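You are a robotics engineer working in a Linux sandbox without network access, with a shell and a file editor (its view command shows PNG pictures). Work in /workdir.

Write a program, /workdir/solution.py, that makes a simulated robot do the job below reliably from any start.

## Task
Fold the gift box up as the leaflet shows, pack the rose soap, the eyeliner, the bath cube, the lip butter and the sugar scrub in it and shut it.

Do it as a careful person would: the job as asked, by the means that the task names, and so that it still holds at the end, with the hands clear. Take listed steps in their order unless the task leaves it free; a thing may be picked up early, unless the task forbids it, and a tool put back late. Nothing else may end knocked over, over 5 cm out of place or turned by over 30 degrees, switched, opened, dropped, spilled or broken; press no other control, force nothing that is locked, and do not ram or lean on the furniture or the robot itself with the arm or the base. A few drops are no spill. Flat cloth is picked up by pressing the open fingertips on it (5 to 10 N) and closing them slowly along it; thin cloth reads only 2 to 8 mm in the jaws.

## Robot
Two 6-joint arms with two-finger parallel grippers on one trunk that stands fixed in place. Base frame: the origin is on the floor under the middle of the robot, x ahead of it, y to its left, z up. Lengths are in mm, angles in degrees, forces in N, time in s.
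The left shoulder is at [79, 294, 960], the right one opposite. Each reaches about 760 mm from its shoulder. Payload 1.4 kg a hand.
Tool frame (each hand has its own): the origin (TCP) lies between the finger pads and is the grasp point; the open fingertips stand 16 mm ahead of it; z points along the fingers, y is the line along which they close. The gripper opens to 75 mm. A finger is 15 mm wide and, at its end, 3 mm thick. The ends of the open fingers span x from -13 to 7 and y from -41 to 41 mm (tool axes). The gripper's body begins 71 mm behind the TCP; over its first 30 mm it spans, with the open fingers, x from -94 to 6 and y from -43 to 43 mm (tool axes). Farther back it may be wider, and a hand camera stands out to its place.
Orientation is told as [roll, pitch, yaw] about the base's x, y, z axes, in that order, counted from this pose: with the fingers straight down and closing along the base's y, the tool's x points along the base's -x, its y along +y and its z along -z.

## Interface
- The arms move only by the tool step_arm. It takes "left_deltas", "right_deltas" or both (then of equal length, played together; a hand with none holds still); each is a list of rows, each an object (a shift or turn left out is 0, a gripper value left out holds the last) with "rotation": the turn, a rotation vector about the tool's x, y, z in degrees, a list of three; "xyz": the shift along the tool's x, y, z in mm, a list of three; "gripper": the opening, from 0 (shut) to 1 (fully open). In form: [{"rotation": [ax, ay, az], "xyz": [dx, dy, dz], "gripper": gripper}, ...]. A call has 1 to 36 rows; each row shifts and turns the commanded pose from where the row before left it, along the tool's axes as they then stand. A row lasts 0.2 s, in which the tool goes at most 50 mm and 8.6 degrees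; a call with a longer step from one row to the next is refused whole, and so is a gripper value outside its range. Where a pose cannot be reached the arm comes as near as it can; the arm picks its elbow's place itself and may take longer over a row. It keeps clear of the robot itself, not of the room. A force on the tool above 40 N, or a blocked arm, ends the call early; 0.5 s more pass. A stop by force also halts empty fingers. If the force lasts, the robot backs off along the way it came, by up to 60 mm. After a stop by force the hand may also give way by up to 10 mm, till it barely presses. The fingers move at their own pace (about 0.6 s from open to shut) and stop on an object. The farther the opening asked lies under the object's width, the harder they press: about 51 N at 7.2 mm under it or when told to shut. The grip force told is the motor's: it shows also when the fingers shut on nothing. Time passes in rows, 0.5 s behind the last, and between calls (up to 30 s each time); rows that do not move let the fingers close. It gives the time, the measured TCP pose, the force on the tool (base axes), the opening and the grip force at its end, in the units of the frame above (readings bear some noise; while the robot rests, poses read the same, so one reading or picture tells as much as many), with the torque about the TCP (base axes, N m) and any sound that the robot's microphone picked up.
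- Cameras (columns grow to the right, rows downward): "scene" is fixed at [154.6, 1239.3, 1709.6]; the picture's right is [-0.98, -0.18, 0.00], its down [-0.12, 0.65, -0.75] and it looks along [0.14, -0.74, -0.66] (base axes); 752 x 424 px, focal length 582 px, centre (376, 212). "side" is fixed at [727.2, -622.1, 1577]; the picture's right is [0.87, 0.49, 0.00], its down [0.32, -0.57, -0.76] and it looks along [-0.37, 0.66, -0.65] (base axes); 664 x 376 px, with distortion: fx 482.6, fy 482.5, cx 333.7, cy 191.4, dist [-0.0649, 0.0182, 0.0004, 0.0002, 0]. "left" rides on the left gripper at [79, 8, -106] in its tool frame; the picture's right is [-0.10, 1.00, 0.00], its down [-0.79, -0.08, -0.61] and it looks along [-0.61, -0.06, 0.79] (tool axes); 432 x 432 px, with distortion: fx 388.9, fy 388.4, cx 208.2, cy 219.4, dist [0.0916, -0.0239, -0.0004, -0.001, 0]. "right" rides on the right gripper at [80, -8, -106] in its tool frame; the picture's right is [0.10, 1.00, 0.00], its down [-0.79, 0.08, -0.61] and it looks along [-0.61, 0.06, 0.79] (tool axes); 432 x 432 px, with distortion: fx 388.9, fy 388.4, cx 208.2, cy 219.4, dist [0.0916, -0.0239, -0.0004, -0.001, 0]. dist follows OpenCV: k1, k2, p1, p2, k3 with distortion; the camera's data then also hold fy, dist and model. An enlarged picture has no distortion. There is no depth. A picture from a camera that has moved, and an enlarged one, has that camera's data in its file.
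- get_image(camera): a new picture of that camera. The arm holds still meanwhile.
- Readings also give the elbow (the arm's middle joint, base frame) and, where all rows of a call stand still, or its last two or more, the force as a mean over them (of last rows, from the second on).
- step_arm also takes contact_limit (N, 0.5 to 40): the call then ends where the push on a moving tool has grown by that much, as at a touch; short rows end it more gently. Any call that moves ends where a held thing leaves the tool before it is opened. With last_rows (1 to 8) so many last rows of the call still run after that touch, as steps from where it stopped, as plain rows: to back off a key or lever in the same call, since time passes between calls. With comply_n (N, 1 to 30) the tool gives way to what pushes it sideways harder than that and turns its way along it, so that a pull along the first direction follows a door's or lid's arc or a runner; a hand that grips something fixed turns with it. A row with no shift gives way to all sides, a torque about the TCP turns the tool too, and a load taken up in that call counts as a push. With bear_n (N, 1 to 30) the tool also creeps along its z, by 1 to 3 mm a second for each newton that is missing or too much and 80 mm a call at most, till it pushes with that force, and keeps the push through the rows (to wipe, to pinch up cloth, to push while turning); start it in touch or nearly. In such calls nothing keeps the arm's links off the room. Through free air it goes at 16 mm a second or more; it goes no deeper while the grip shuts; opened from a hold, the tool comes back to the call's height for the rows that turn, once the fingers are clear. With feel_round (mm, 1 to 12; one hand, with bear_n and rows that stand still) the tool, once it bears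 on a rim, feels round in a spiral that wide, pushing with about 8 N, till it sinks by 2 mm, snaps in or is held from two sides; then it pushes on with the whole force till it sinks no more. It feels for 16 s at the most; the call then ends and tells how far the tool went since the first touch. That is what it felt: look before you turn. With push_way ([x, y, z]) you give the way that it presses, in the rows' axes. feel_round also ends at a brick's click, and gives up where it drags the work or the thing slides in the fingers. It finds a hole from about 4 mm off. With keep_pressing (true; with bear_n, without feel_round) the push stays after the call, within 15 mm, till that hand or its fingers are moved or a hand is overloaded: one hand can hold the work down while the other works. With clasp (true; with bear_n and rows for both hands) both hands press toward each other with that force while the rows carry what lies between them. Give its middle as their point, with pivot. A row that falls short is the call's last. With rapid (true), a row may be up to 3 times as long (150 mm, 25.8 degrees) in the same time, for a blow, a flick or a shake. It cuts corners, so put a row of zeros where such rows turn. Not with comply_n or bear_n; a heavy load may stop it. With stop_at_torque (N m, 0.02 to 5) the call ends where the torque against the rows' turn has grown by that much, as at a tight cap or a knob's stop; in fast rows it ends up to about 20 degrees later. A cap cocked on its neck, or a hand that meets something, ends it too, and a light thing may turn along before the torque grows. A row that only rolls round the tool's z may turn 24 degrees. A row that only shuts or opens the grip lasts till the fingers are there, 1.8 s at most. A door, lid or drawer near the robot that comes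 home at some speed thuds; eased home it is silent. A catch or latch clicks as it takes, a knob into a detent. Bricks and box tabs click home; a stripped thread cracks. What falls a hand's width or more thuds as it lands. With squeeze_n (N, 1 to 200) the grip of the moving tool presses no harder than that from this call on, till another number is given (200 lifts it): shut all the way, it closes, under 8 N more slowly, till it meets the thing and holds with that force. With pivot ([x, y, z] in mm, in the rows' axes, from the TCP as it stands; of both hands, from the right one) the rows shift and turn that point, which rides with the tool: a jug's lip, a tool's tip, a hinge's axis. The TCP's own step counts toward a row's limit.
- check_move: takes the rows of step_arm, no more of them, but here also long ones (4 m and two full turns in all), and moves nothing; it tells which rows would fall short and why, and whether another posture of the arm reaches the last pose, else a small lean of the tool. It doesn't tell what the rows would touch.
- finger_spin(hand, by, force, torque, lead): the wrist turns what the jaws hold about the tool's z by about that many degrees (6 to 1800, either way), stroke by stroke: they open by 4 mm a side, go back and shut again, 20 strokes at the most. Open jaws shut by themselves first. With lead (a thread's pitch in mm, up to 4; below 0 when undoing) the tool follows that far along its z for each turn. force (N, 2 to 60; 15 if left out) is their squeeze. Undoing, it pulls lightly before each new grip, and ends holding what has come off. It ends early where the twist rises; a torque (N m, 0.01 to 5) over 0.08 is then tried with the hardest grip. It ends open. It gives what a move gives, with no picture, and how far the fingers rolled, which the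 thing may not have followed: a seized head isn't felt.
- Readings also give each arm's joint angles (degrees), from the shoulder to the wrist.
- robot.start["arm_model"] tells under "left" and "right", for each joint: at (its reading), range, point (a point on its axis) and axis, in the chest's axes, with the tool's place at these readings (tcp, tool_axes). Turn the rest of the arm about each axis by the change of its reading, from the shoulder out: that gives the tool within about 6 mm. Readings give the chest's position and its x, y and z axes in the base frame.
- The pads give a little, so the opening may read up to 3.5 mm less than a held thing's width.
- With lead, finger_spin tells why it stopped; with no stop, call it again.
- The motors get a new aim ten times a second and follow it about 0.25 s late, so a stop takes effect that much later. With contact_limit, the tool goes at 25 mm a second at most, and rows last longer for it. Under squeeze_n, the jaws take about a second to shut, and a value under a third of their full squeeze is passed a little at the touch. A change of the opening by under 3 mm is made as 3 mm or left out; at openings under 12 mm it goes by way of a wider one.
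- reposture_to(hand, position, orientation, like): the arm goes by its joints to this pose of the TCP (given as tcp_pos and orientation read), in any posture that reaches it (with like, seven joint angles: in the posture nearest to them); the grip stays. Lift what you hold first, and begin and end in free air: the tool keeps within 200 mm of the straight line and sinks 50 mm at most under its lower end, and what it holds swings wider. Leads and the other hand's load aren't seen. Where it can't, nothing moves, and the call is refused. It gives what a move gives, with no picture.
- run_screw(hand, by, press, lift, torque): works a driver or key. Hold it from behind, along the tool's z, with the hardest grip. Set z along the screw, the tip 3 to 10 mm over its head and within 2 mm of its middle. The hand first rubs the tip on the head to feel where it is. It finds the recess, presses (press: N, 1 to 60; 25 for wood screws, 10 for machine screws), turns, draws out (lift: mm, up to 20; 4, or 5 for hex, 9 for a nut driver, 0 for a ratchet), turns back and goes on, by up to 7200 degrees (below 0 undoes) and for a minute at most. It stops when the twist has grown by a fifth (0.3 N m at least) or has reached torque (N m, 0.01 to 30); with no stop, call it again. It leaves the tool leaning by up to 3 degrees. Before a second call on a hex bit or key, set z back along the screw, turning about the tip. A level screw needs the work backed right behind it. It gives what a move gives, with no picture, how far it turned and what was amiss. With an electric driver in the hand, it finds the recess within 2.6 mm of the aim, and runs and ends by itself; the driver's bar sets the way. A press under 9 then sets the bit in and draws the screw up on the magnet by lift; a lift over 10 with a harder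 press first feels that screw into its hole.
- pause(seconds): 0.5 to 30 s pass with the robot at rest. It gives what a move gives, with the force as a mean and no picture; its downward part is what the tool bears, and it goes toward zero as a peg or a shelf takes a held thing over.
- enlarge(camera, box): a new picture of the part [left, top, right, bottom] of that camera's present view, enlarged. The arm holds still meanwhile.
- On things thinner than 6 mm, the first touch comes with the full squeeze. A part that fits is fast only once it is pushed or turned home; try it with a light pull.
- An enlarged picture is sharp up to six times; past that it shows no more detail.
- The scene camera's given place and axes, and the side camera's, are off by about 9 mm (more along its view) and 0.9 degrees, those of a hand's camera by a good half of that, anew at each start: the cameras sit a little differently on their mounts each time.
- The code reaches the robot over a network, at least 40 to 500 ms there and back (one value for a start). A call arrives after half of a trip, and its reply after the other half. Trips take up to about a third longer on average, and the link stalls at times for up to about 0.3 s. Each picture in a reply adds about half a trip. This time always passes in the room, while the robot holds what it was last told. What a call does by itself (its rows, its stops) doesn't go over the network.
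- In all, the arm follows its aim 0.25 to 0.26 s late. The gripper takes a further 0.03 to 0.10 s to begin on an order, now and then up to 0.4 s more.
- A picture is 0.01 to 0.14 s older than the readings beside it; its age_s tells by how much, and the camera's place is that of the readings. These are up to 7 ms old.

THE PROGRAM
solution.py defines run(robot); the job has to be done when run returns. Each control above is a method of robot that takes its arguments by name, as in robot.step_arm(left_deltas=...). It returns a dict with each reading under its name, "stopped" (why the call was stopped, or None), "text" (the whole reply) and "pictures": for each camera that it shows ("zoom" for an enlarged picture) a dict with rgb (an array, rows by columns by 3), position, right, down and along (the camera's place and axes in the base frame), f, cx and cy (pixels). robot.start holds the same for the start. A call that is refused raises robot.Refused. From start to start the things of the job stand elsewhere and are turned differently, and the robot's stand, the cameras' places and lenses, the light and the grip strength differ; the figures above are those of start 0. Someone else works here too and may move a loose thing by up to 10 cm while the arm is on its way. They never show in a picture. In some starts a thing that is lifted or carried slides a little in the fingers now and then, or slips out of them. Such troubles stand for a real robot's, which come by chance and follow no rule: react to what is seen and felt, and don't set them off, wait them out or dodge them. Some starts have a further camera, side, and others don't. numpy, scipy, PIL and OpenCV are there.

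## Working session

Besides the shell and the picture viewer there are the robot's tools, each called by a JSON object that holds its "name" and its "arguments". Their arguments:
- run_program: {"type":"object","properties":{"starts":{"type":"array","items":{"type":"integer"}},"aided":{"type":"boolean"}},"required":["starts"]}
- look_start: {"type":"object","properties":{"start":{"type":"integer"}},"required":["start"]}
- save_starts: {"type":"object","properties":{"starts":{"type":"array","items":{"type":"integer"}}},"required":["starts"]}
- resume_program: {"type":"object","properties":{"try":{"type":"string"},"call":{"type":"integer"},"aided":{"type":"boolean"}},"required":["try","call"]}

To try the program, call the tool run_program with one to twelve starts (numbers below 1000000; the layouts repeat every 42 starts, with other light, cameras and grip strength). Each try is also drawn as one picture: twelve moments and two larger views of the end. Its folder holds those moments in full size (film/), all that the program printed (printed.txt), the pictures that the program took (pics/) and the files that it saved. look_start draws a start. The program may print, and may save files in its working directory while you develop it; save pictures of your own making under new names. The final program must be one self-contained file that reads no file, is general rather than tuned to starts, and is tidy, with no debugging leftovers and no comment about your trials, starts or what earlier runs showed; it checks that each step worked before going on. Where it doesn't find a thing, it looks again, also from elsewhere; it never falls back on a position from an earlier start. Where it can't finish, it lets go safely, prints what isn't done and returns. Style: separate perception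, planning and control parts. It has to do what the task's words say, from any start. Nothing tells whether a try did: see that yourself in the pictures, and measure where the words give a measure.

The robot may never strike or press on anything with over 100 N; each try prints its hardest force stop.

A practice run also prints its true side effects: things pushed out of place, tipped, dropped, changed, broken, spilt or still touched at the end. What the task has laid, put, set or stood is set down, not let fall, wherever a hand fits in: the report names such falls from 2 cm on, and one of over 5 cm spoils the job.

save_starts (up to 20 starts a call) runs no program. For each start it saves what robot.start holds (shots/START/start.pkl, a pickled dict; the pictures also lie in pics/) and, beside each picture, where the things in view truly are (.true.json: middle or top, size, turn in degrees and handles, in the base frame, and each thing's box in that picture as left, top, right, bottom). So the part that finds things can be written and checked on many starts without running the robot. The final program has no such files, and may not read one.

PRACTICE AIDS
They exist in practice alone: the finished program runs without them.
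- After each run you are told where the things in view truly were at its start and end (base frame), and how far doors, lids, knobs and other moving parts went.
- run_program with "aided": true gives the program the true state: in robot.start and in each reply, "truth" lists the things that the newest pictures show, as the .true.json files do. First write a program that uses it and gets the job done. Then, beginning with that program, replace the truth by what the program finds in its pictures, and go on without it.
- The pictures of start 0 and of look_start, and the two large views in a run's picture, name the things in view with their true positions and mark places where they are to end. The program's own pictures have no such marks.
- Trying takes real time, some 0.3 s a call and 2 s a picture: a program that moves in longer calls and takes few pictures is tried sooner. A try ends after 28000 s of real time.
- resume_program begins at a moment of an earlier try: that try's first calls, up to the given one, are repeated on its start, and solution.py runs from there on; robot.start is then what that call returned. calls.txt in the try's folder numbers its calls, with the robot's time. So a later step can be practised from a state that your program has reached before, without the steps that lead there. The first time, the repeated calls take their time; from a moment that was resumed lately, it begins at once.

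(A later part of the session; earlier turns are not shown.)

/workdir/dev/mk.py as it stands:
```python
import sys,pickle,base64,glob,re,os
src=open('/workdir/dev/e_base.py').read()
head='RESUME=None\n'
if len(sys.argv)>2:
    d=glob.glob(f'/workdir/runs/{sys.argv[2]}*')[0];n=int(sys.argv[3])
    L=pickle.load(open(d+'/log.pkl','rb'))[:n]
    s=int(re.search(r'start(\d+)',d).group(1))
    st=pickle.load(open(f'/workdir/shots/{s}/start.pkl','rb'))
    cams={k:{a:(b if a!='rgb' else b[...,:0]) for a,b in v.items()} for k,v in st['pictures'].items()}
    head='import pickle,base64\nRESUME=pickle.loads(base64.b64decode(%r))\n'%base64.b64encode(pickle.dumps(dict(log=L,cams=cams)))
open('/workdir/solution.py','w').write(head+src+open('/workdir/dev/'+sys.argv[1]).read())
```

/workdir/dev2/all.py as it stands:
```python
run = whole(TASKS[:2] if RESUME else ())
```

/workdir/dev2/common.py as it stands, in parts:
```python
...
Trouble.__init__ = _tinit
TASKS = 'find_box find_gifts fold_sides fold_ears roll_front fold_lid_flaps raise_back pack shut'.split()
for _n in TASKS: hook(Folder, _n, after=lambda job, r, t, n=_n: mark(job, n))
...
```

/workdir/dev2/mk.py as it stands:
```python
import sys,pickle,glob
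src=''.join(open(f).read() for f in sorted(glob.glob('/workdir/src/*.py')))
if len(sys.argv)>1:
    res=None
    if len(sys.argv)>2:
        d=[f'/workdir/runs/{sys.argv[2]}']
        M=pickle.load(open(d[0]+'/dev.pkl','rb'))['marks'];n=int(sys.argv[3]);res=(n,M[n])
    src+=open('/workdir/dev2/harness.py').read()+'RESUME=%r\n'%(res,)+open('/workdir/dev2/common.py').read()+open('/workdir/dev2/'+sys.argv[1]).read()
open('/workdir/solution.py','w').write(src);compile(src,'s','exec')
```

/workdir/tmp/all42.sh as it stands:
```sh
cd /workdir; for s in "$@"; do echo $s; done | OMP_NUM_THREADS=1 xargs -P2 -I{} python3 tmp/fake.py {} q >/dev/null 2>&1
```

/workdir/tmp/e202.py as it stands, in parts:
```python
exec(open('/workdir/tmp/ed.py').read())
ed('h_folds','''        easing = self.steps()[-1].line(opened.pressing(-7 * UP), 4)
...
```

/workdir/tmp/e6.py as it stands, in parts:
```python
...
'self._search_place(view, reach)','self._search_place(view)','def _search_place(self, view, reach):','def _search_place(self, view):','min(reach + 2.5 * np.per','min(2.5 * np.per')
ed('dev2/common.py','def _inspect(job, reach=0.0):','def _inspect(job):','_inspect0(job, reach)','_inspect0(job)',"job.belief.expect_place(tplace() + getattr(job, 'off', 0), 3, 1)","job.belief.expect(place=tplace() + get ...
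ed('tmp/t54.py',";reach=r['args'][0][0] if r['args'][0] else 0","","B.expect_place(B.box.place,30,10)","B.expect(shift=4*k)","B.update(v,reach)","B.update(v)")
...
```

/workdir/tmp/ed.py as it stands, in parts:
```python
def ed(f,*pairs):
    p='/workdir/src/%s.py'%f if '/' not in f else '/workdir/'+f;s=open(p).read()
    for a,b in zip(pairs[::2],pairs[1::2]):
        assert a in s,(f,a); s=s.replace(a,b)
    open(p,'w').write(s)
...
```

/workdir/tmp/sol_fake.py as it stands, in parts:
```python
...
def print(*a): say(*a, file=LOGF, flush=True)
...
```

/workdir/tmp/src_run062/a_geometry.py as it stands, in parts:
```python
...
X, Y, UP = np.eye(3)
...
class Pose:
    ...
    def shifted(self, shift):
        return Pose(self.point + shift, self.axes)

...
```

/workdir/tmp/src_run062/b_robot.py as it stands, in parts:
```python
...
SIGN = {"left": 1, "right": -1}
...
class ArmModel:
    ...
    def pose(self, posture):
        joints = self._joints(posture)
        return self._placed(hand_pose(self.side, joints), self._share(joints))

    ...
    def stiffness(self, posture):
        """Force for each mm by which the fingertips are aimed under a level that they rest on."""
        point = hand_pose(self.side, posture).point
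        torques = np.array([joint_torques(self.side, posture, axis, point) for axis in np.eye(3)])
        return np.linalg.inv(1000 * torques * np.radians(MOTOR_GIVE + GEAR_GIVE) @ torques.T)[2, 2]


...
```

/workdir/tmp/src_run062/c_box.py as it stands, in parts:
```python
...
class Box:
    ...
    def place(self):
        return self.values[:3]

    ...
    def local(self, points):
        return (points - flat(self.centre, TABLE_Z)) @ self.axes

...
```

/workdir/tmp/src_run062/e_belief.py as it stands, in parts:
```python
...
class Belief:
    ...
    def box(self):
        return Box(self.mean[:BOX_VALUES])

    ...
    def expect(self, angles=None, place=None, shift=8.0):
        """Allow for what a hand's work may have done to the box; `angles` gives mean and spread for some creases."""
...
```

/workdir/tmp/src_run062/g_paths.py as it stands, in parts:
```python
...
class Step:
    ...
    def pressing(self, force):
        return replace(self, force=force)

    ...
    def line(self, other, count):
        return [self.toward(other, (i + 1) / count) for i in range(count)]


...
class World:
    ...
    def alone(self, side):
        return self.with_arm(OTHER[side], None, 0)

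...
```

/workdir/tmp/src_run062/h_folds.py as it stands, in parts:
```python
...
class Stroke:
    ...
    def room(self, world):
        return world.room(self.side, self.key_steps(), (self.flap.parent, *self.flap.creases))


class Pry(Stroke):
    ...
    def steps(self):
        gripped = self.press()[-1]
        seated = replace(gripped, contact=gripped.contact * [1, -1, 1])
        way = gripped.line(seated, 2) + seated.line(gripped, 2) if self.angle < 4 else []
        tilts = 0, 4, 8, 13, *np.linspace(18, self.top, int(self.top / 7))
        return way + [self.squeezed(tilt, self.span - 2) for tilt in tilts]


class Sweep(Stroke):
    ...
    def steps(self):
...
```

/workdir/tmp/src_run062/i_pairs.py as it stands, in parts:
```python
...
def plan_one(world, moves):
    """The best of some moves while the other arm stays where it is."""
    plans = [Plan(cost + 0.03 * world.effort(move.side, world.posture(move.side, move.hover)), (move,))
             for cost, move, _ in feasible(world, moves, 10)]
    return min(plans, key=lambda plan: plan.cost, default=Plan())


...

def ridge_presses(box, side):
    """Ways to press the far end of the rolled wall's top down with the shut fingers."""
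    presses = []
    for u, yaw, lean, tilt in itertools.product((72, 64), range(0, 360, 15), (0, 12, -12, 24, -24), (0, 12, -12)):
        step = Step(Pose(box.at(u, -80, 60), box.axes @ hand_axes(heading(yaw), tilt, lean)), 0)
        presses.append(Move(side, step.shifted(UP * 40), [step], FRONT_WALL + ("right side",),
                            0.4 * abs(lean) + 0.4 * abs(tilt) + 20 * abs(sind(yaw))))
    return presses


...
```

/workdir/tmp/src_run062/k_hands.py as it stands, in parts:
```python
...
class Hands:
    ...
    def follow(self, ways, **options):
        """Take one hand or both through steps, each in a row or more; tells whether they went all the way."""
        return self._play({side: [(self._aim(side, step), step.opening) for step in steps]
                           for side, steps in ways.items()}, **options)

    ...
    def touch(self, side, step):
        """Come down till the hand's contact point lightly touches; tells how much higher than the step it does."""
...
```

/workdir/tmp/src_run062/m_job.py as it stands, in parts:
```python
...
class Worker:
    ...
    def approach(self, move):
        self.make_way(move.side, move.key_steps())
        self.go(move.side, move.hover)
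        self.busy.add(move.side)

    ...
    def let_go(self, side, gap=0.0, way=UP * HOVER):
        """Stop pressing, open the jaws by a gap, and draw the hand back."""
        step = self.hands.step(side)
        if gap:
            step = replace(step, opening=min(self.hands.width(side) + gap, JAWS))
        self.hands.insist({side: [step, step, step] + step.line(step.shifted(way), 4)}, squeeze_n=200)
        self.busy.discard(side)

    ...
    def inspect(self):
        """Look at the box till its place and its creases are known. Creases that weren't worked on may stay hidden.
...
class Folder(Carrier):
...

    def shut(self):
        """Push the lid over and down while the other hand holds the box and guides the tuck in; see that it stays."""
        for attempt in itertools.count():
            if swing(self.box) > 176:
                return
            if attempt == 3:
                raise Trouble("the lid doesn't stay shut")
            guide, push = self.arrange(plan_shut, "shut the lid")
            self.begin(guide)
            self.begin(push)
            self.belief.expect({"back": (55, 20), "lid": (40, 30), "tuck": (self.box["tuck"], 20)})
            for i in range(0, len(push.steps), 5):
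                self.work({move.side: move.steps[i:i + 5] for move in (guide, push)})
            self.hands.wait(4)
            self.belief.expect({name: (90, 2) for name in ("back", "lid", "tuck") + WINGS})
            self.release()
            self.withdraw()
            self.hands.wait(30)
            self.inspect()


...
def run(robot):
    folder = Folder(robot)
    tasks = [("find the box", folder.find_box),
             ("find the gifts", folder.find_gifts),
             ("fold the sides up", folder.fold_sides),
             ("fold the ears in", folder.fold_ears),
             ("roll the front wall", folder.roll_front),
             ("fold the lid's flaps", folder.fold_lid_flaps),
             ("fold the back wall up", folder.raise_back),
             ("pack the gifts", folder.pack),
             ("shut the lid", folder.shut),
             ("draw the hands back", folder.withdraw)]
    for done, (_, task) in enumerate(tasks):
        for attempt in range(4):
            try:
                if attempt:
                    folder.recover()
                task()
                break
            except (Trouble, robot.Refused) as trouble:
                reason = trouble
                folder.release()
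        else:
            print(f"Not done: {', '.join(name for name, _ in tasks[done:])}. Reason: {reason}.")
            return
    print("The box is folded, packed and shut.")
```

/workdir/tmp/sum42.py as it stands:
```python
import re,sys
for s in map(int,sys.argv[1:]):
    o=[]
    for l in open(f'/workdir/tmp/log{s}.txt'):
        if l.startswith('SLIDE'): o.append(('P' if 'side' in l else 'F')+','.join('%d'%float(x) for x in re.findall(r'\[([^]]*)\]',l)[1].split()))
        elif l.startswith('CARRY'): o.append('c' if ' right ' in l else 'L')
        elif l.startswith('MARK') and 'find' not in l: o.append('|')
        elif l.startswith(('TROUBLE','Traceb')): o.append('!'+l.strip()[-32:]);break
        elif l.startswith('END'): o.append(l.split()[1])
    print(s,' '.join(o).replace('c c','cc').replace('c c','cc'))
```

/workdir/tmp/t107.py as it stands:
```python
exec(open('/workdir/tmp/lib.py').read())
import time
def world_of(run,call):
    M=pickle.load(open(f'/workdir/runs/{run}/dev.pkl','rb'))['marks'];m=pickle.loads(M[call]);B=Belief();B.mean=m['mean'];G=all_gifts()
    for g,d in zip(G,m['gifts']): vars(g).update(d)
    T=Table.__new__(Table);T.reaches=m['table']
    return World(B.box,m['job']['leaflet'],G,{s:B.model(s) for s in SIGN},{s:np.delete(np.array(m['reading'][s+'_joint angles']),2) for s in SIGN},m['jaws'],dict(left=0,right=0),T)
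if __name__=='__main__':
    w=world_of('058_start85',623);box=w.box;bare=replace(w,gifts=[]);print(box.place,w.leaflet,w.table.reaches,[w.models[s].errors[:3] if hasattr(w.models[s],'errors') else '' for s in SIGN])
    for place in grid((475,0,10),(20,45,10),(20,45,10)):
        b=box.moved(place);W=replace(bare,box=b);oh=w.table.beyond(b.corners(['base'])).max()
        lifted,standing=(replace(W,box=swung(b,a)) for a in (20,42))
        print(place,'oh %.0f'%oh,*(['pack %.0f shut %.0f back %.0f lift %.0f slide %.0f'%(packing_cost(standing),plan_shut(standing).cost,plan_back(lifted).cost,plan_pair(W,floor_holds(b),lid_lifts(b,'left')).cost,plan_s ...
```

```bash
cd /workdir && grep -n "#626 " -B9 -A9 runs/062_start556/log.txt | cut -c1-210; echo; grep -n "#546 " -B26 -A5 runs/062_start581/log.txt | cut -c1-210; echo;  grep -n "#537 " -B8 -A3 runs/061_start531/log.txt | cut -c1-210
```

```text
509-  insist #613 t1372 r [  1.3 -44.   80. ] tilt0.6 F [3 2 1] w0.0/0 g43 | 408,66,10 fro=90 inn=92 lbe=86 lfe=90 ls=89 rfe=90 rs=89 top=87 tuc=61
510-  look #614 scene 0.90 [ 2.2  3.  -0. ] top+9 inn-8
511-  look #616 left 0.85 [ 2.3  2.9 -0. ] top+10 inn-9
512-SEEN n2 410,68,9 bac=10 fro=90 inn=84(-9) lbe=87 lfe=88 ls=90 lw=96 lid=18 rbe=79 rfe=88 rs=90 rw=93 top=97(+10) tuc=62
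513-  mark 616
514-PLAN 616 1s r at [  0 -45   3] z [ 0.  0. -1.] x [ 0.8 -0.6  0. ] c0 | l at [  0 266  35] z [-0.  -0.9 -0.5] x [-1.  0.  0.] c0
515-  move #618 t1389 r [ -1.2 -45.6  13.4] tilt0.1 F [ 0 -1  1] w0.0/0 g42 | 408,66,10 fro=90 inn=92 lfe=90 ls=89 lw=96 rfe=90 rs=89 top=87 tuc=61
516-  touch #622 t1394 r [  1.  -45.5   5.5] tilt0.4 F [1 2 8] w0.0/0 g42 | 408,66,10 fro=90 inn=92 lfe=90 ls=89 lw=96 rfe=90 rs=89 top=87 tuc=61
517-  insist #623 t1395 r [  0.9 -45.    4.9] tilt-0.2 F [ 0  0 22] w0.0/0 g42 | 408,66,10 fro=90 inn=92 lfe=90 ls=89 lw=96 rfe=90 rs=89 top=87 tuc=61
518:  insist #626 t1408 l [-0.1 93.9 27.7] tilt-58.2 F [ 1  5 -3] w0.0/0 g42 | 408,37,9 bac=42 fro=90 inn=101 lbe=86 lfe=90 lid=25 rbe=85 rfe=90 top=78
519-  insist #628 t1416 l [  1.3 221.2  44.4] tilt-60.1 F [-3 -3  1] w0.0/0 g42 | 408,37,9 fro=90 inn=101 lfe=90 ls=89 lid=26 rfe=90 rs=88 top=78 tuc=61
520-  insist #629 t1418 l [  2.5 274.   72.8] tilt-60.6 F [-2 -2  2] w0.0/0 g42 | 408,37,9 fro=90 inn=101 lfe=90 ls=89 lid=26 rfe=90 rs=88 top=78 tuc=61
521-  insist #630 t1420 r [ -5.3 -69.6  77.5] tilt5.1 F [1 1 0] w0.0/0 g42 | 408,37,9 fro=90 inn=101 lfe=90 ls=89 lid=26 rfe=90 rs=88 top=78 tuc=61
522-  look #631 scene 0.00 [ 2.3 31.9  1. ] top+19 inn-17
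523-  look #633 left 0.43 [ 2.3 31.9  1. ] top+19 inn-17
524-  look #635 left 0.57 [ 2.3 31.9  1. ] top+19 inn-17
525-  look #637 left 0.60 [ 2.3 31.9  1. ] top+19 inn-17
526-  look #639 right 0.58 [ 2.3 31.9  1. ] top+19 bac+25
527-  STOP 640 None ['left hand out of reach, approached as far as the arm can: row 11 (row 11: joint 4 at its end (1 is at the shoulder); short by 35.0 mm and 8.0 degrees)']

401-SEEN n2 395,172,8 fro=90 inn=86(-4) lbe=85 lfe=88 ls=91 lw=93 rbe=80 rfe=88 rs=90 rw=85 top=93(+4) tuc=66
402-  mark 513
403-MARK fold_lid_flaps 513 t1056 wall2653 cpu295 400,178,9 inn=91 lbe=84 ls=89 lw=93 rbe=79 top=88 tuc=64
404-SLIDE [395.2 172.6   8.1] [375.  90.  10.] ('right side',) l at [81 34 23] z [-0. -0. -1.] x [-0.  1. -0.] c1
405-  insist #517 t1100 l [ 49.5 -42.2  20.2] tilt-0.4 F [0 1 0] w2.5/0 g19 | 380,98,10 fro=90 inn=91 lbe=84 ls=89 rbe=79 rfe=90 rs=89 top=88
406-  insist #518 t1102 l [ 50.3 -42.9  89.4] tilt-0.5 F [ 0  1 -1] w28.4/28 g0 | 380,98,10 fro=90 inn=91 lbe=84 ls=89 rbe=79 rfe=90 rs=89 top=88
407-  look #519 scene 0.86 [-4.5 -4.7 -0.4] top+5 inn-5
408-  look #521 left 0.96 [-4.5 -4.7 -0.3] top+6 inn-5
409-SEEN n2 375,93,9 fro=90 inn=86(-5) lbe=84 lfe=88 ls=90 lw=94 rbe=80 rfe=88 rs=90 rw=85 top=94(+6) tuc=66
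410-  mark 521
411-PLAN 521 200s r at [  0 -45   3] z [ 0.  0. -1.] x [-1.   0.2  0. ] c0 | l at [  0 310  19] z [ 0.  -0.4 -0.9] x [-1.  0. -0.] c0
412-  move #524 t1121 r [ -1.3 -43.   14.1] tilt-0.6 F [-2 -2  0] w0.0/0 g42 | 380,98,10 fro=90 inn=91 lbe=84 lfe=90 ls=89 rbe=79 rfe=90 rs=89 top=88
413-  touch #526 t1124 r [  1.2 -45.9   5.2] tilt0.2 F [-1 -2 10] w0.0/0 g42 | 380,98,10 fro=90 inn=91 lbe=84 lfe=90 ls=89 rbe=79 rfe=90 rs=89 top=88
414-  insist #527 t1125 r [ -0.1 -47.6   3.9] tilt0.2 F [ 0  1 24] w0.0/0 g42 | 380,98,10 fro=90 inn=91 lbe=84 lfe=90 ls=89 rbe=79 rfe=90 rs=89 top=88
415-  insist #530 t1133 l [ -0.5 174.9 205.8] tilt18.3 F [-4  0 -6] w2.5/0 g18 | 380,97,10 T3 fro=90 inn=93 lfe=90 ls=89 lid=46 rfe=90 rs=89 top=86 tuc=35
416-  insist #532 t1140 l [ -0.1 267.6 129. ] tilt6.0 F [ 0 -1  2] w2.5/0 g18 | 380,98,10 fro=90 inn=93 lfe=90 ls=89 lid=18 rfe=90 rs=89 top=86 tuc=60
417-  insist #533 t1142 l [ -1.4 261.2 184.7] tilt6.2 F [ 0  2 -2] w26.5/26 g0 | 380,98,10 fro=90 inn=93 lbe=84 lfe=90 ls=89 rfe=90 rs=89 top=86 tuc=61
418-  insist #534 t1144 r [ -3.4 -52.4  71.7] tilt0.7 F [-1 -1 -1] w0.0/0 g42 | 380,98,10 fro=90 inn=93 lfe=90 ls=89 lid=16 rfe=90 rs=89 top=86 tuc=61
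419-  look #535 scene 0.80 [-4.2 -4.5 -0.3] top+8 inn-7 lid-12
420-  look #537 left 0.93 [-4.3 -4.4 -0.4] top+8 inn-8
421-SEEN n2 375,93,9 bac=13 fro=90 inn=85(-8) lbe=85 lfe=88 ls=90 lw=94 lid=17 rbe=81 rfe=88 rs=89 rw=85 top=94(+8) tuc=62
422-  mark 537
423-PLAN 537 1s r at [  0 -45   3] z [ 0.  0. -1.] x [ 0.8 -0.6  0. ] c0 | l at [  0 265  41] z [ 0.  -0.9 -0.5] x [-1.  0. -0.] c0
424-  move #539 t1165 r [ -0.1 -45.9  13.6] tilt-0.3 F [0 1 1] w0.0/0 g41 | 380,98,10 fro=90 inn=93 lbe=84 lfe=90 ls=89 rbe=80 rfe=90 rs=89 top=86
425-  touch #542 t1168 r [ -0.4 -45.7   5.4] tilt0.4 F [0 2 9] w0.0/0 g42 | 380,98,10 fro=90 inn=93 lbe=84 lfe=90 ls=89 rbe=80 rfe=90 rs=89 top=86
426-  insist #543 t1169 r [  0.2 -46.2   4.9] tilt0.4 F [ 1  0 21] w0.0/0 g42 | 380,98,10 fro=90 inn=93 lbe=84 lfe=90 ls=89 rbe=80 rfe=90 rs=89 top=86
427:  insist #546 t1182 l [ 1.  89.9 32.5] tilt-60.1 F [ 0  4 -1] w0.0/0 g37 | 381,90,9 bac=73 fro=90 inn=99 lbe=88 lfe=90 ls=89 rbe=88 rfe=90 top=80
428-  insist #548 t1190 l [  2.5 218.7  42.6] tilt-59.7 F [-2 -1  2] w0.0/0 g38 | 381,90,9 fro=90 inn=99 lfe=90 ls=89 lw=92 lid=21 rfe=90 rs=89 top=80
429-  insist #549 t1192 l [  2.4 270.9  71.6] tilt-59.5 F [-1 -1  1] w0.0/0 g38 | 381,90,9 fro=90 inn=99 lfe=90 ls=89 lid=21 rfe=90 rs=89 top=80 tuc=61
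430-  insist #550 t1194 r [ -1.8 -55.   75.8] tilt2.0 F [ 0  1 -1] w0.0/0 g41 | 381,90,9 fro=90 inn=99 lfe=90 ls=89 lid=21 rfe=90 rs=89 top=80 tuc=61
431-  look #551 scene 0.76 [-6.2 -0.8 -0.3] top+14 inn-13
432-  look #553 right 0.87 [-5.6 -3.   0. ] top+14

388-  look #525 scene 0.95 [-4.2  0.6 -0.6] top+8 inn-8
389-  look #527 left 0.81 [-4.9  0.4 -0.7] top+8 inn-8
390-SEEN n2 412,-45,19 bac=10 fro=90 inn=85(-8) lbe=84 lfe=88 ls=90 lw=90 lid=19 rbe=79 rfe=88 rs=90 rw=95 top=95(+8) tuc=58
391-  mark 527
392-PLAN 527 2s r at [  0 -44   3] z [ 0.  0. -1.] x [-1.  -0.2  0. ] c0 | l at [  1 265  37] z [-0.3 -0.8 -0.5] x [-1.   0.2  0.1] c4
393-  move #529 t1009 r [ -1.4 -49.4  13.5] tilt0.8 F [1 0 1] w0.0/0 g36 | 417,-46,20 fro=90 inn=93 lfe=90 ls=89 lw=89 rfe=90 rs=89 top=86 tuc=59
394-  touch #532 t1012 r [ -0.8 -44.    4.1] tilt0.3 F [-2 -2  7] w0.0/0 g36 | 417,-46,20 fro=90 inn=93 lfe=90 ls=89 lw=89 rfe=90 rs=89 top=86 tuc=59
395-  insist #533 t1013 r [  0.1 -44.2   4.3] tilt0.4 F [ 2  1 20] w0.0/0 g36 | 417,-46,20 fro=90 inn=93 lfe=90 ls=89 lw=89 rfe=90 rs=89 top=86 tuc=59
396:  insist #537 t1026 l [-13.9  95.4  42.3] tilt-60.8 F [-5  8  6] w0.0/0 g38 | 421,-74,21 bac=52 fro=90 inn=100 lbe=86 lfe=90 lid=25 rbe=86 rfe=90 top=79
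397-  insist #539 t1034 l [ -2.3 221.2  44.7] tilt-59.8 F [ 2  1 -1] w0.0/0 g38 | 421,-74,21 fro=90 inn=100 lfe=90 ls=89 lid=24 rfe=90 rs=88 top=79 tuc=59
398-  insist #540 t1036 l [  9.7 271.6  72.2] tilt-59.9 F [-1  0  0] w0.0/0 g39 | 421,-74,21 fro=90 inn=100 lfe=90 ls=89 lid=24 rfe=90 rs=88 top=79 tuc=59
399-  insist #541 t1038 r [ -3.3 -67.   75.5] tilt6.7 F [-1 -1 -1] w0.0/0 g36 | 421,-74,21 fro=90 inn=100 lfe=90 ls=89 lid=24 rfe=90 rs=88 top=79 tuc=59
```

```bash
cd /workdir && pkill -f all42.sh; pkill xargs; pkill -f fake.py
cat > tmp/e203.py <<'EOF'
exec(open('/workdir/tmp/ed.py').read())
ed('i_pairs','''def ridge_presses(box, side):
    """Ways to press the far end of the rolled wall's top down with the shut fingers."""
    presses = []
    for u, yaw, lean, tilt in itertools.product((72, 64), range(0, 360, 15), (0, 12, -12, 24, -24), (0, 12, -12)):
''','''def ridge_presses(box, side, spots=(72, 64)):
    """Ways to press the rolled wall's top down with the shut fingers; as a rule at its far end."""
    presses = []
    for u, yaw, lean, tilt in itertools.product(spots, range(0, 360, 15), (0, 12, -12, 24, -24), (0, 12, -12)):
''')
ed('m_job','''    def shut(self):''','''    def seat_front(self):
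        """Press the front wall home once more: by way of the ears and sides, the rising back wall levers it up."""
        presses = [press for side in SIGN for press in ridge_presses(self.box, side, (0, 40, -40))]
        for press in plan_one(self.world, presses).moves:
            self.approach(press)
            ridge = press.steps[0].shifted(UP * self.hands.touch(press.side, press.steps[0]))
            pressed = ridge.pressing(-34 * UP)
            self.hands.follow({press.side: ridge.line(pressed, 8) + [pressed] * 6})
            self.let_go(press.side)
            self.belief.expect()
            self.inspect()

    def shut(self):''','''             ("pack the gifts", folder.pack),''','''             ("press the front wall home", folder.seat_front),
             ("pack the gifts", folder.pack),''')
ed('dev2/common.py','raise_back pack','raise_back seat_front pack')
EOF
python3 tmp/e203.py; grep -n "def expect" -A22 src/e_belief.py; cat > tmp/t122.py <<'EOF'
__name__='x'
exec(open('/workdir/tmp/t107.py').read())
import re
for d in sorted(glob.glob('runs/06[12]_*')):
    m=re.search(r'MARK raise_back (\d+)',open(d+'/log.txt').read())
    if not m: continue
    w=world_of(d[5:],int(m[1]));t=time.time();o=[]
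    for sides in (['left'],['right'],list(SIGN)):
        p=plan_one(w if len(sides)>1 else w.alone(sides[0]),[press for side in sides for press in ridge_presses(w.box, side, (0, 40, -40))])
        for m in p.moves: o.append('%s c%.0f K%.1f u%.0f room%.0f'%(m.side,p.cost,w.stiffness(m.side,m.steps[0]),w.box.local(m.steps[0].pose.point)[0],w.alone(m.side).room(m.side,[m.steps[0].pressing(-34*UP)],m.work)))
    print(d[5:],w.box.place.astype(int),o,'%.1f'%(time.time()-t),flush=True)
EOF
python3 tmp/t122.py
```

```text
53:    def expect_angle(self, name, angle, spread):
54-        slot = Box.slot(name)
55-        self.mean[slot] = angle
56-        self.covariance[slot], self.covariance[:, slot] = 0, 0
57-        self.loosen(slot, spread)
58-        self.evidence[name], self.support[name] = 0, 0
59-
60:    def expect(self, angles=None, place=None, shift=8.0):
61-        """Allow for what a hand's work may have done to the box; `angles` gives mean and spread for some creases."""
62-        self.mean[:3] = self.box.place if place is None else place
63-        self.loosen([0, 1, 2], [shift, shift, 0.35 * shift])
64-        self.evidence, self.support = {}, {}
65-        self.loosen(np.arange(3, BOX_VALUES), np.where(self.mean[3:BOX_VALUES] > 8, 0.7, 0.3))
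66-        for name, (angle, spread) in (angles or {}).items():
67-            self.expect_angle(name, angle, spread)
68-
69-    def drop_doubts(self):
70-        """Take the creases that no picture has shown to be as they were."""
71-        for name in NAMES[1:]:
72-            if self.spread(name) > 2.5:
73-                self.expect_angle(name, self.box[name], 2.5)
74-
75-    def find_blank(self, view):
76-        """Search the whole table for the flat blank; tells how well it was found."""
77-        self.mask(view)
78-        camera = self.camera(view)
79-        points, outward = outline_of(Box.blank(0, 0, 0), UP * 1e5, None, 3)
80-        place, score = narrow_down(lambda places, inset: card_scores(view, camera, points, inset * outward, places),
81-                                   (430, 200, 0), (240, 360, 180), (30, 30, 9), (22, 12, 6))
82-        self.mean[:3] = place
061_start515 [353  91   9] ['left c2 K1.2 u-40 room33', 'right c1 K1.2 u-40 room33', 'right c1 K1.2 u-40 room33'] 0.2
061_start516 [395  90  10] ['left c2 K1.1 u0 room40', 'right c1 K1.2 u-40 room34', 'right c1 K1.2 u-40 room34'] 0.2
061_start518 [438   2   0] ['left c7 K1.0 u-40 room33', 'right c1 K1.1 u-0 room40', 'right c1 K1.1 u-0 room40'] 0.2
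061_start520 [393  46   9] ['left c2 K1.0 u-40 room33', 'right c1 K1.3 u-40 room33', 'right c1 K1.3 u-40 room33'] 0.2
061_start521 [455 -15  20] ['left c12 K0.9 u-40 room33', 'right c1 K1.1 u-0 room40', 'right c1 K1.1 u-0 room40'] 0.2
061_start524 [369  91   9] ['left c2 K1.0 u40 room40', 'right c1 K1.2 u-40 room33', 'right c1 K1.2 u-40 room33'] 0.2
061_start527 [473 -45   0] ['left c17 K1.0 u-40 room32', 'right c1 K1.4 u-40 room20', 'right c1 K1.4 u-40 room20'] 0.2
061_start528 [376  69   9] ['left c2 K1.1 u-40 room33', 'right c0 K1.2 u-0 room40', 'right c0 K1.2 u-0 room40'] 0.2
061_start530 [414  53   9] ['left c2 K1.0 u-40 room31', 'right c1 K1.1 u0 room40', 'right c1 K1.1 u0 room40'] 0.2
061_start531 [416 -75  21] ['left c17 K0.9 u-40 room32', 'right c1 K1.7 u-40 room34', 'right c1 K1.7 u-40 room34'] 0.3
061_start535 [376  90   9] ['left c2 K1.2 u-40 room34', 'right c1 K1.2 u-40 room34', 'right c1 K1.2 u-40 room34'] 0.2
062_start547 [475   2   0] ['left c11 K1.0 u-40 room33', 'right c0 K1.0 u-0 room40', 'right c0 K1.0 u-0 room40'] 0.2
062_start554 [396  89  10] ['left c1 K1.1 u-40 room34', 'right c1 K1.0 u-0 room40', 'right c6 K1.0 u40 room40'] 0.2
062_start556 [413   6   7] ['left c7 K1.0 u-40 room34', 'right c1 K1.4 u-40 room34', 'right c1 K1.4 u-40 room34'] 0.2
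062_start557 [375  71   8] ['left c2 K1.0 u-0 room32', 'right c1 K1.3 u-40 room34', 'right c1 K1.3 u-40 room34'] 0.2
062_start569 [475 -38   0] ['left c12 K0.9 u-40 room33', 'right c1 K1.0 u40 room25', 'right c1 K1.0 u40 room25'] 0.2
062_start572 [414  47   9] ['left c2 K1.0 u-40 room30', 'right c1 K1.3 u-40 room34', 'right c1 K1.3 u-40 room34'] 0.2
062_start577 [375  94   9] ['left c2 K1.2 u-40 room33', 'right c1 K1.2 u-40 room33', 'right c1 K1.2 u-40 room33'] 0.2
062_start581 [375  87   9] ['left c2 K1.0 u40 room37', 'right c1 K1.2 u-40 room34', 'right c1 K1.2 u-40 room34'] 0.2
062_start583 [414  45  10] ['left c8 K1.1 u-40 room32', 'right c1 K1.2 u-40 room33', 'right c1 K1.2 u-40 room33'] 0.2
062_start584 [453 -42   0] ['left c11 K0.9 u-40 room34', 'right c1 K1.1 u40 room22', 'right c1 K1.1 u40 room22'] 0.2
062_start585 [395  89   9] ['left c2 K1.0 u-0 room40', 'right c1 K1.0 u-0 room40', 'right c1 K1.0 u-0 room40'] 0.2
062_start589 [474 -44   0] ['left c16 K1.0 u-40 room32', 'right c1 K1.1 u40 room21', 'right c1 K1.1 u40 room21'] 0.2
```

```bash
cd /workdir && python3 tmp/wrapl.py; python3 dev2/mk.py all.py && time bash tmp/all42.sh 28 && python3 tmp/sum42.py 28 && grep -n "MARK" tmp/log28.txt | cut -c1-100; rm -rf tmp/src_run063 && cp -r src tmp/src_run063
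```

```text
28 | | P395,135,0 | P415,45,0 | | | cccccc | | t811
2:MARK find_box 7 t6 wall2 cpu2 392,109,-7 
3:MARK find_gifts 22 t19 wall3 cpu3 392,109,-7 
66:MARK fold_sides 97 t149 wall3 cpu4 392,109,-7 
123:MARK fold_ears 172 t279 wall8 cpu8 392,109,-7 
174:MARK roll_front 237 t391 wall39 cpu40 392,109,-7 
273:MARK fold_lid_flaps 352 t590 wall45 cpu45 392,109,-7 
294:MARK raise_back 380 t642 wall71 cpu71 392,109,-7 
300:MARK seat_front 388 t655 wall71 cpu71 392,109,-7 
337:MARK pack 472 t770 wall73 cpu73 392,109,-7 
365:MARK shut 494 t809 wall75 cpu75 392,109,-7 
real	1m14.915s
user	1m14.579s
sys	0m0.380s
```

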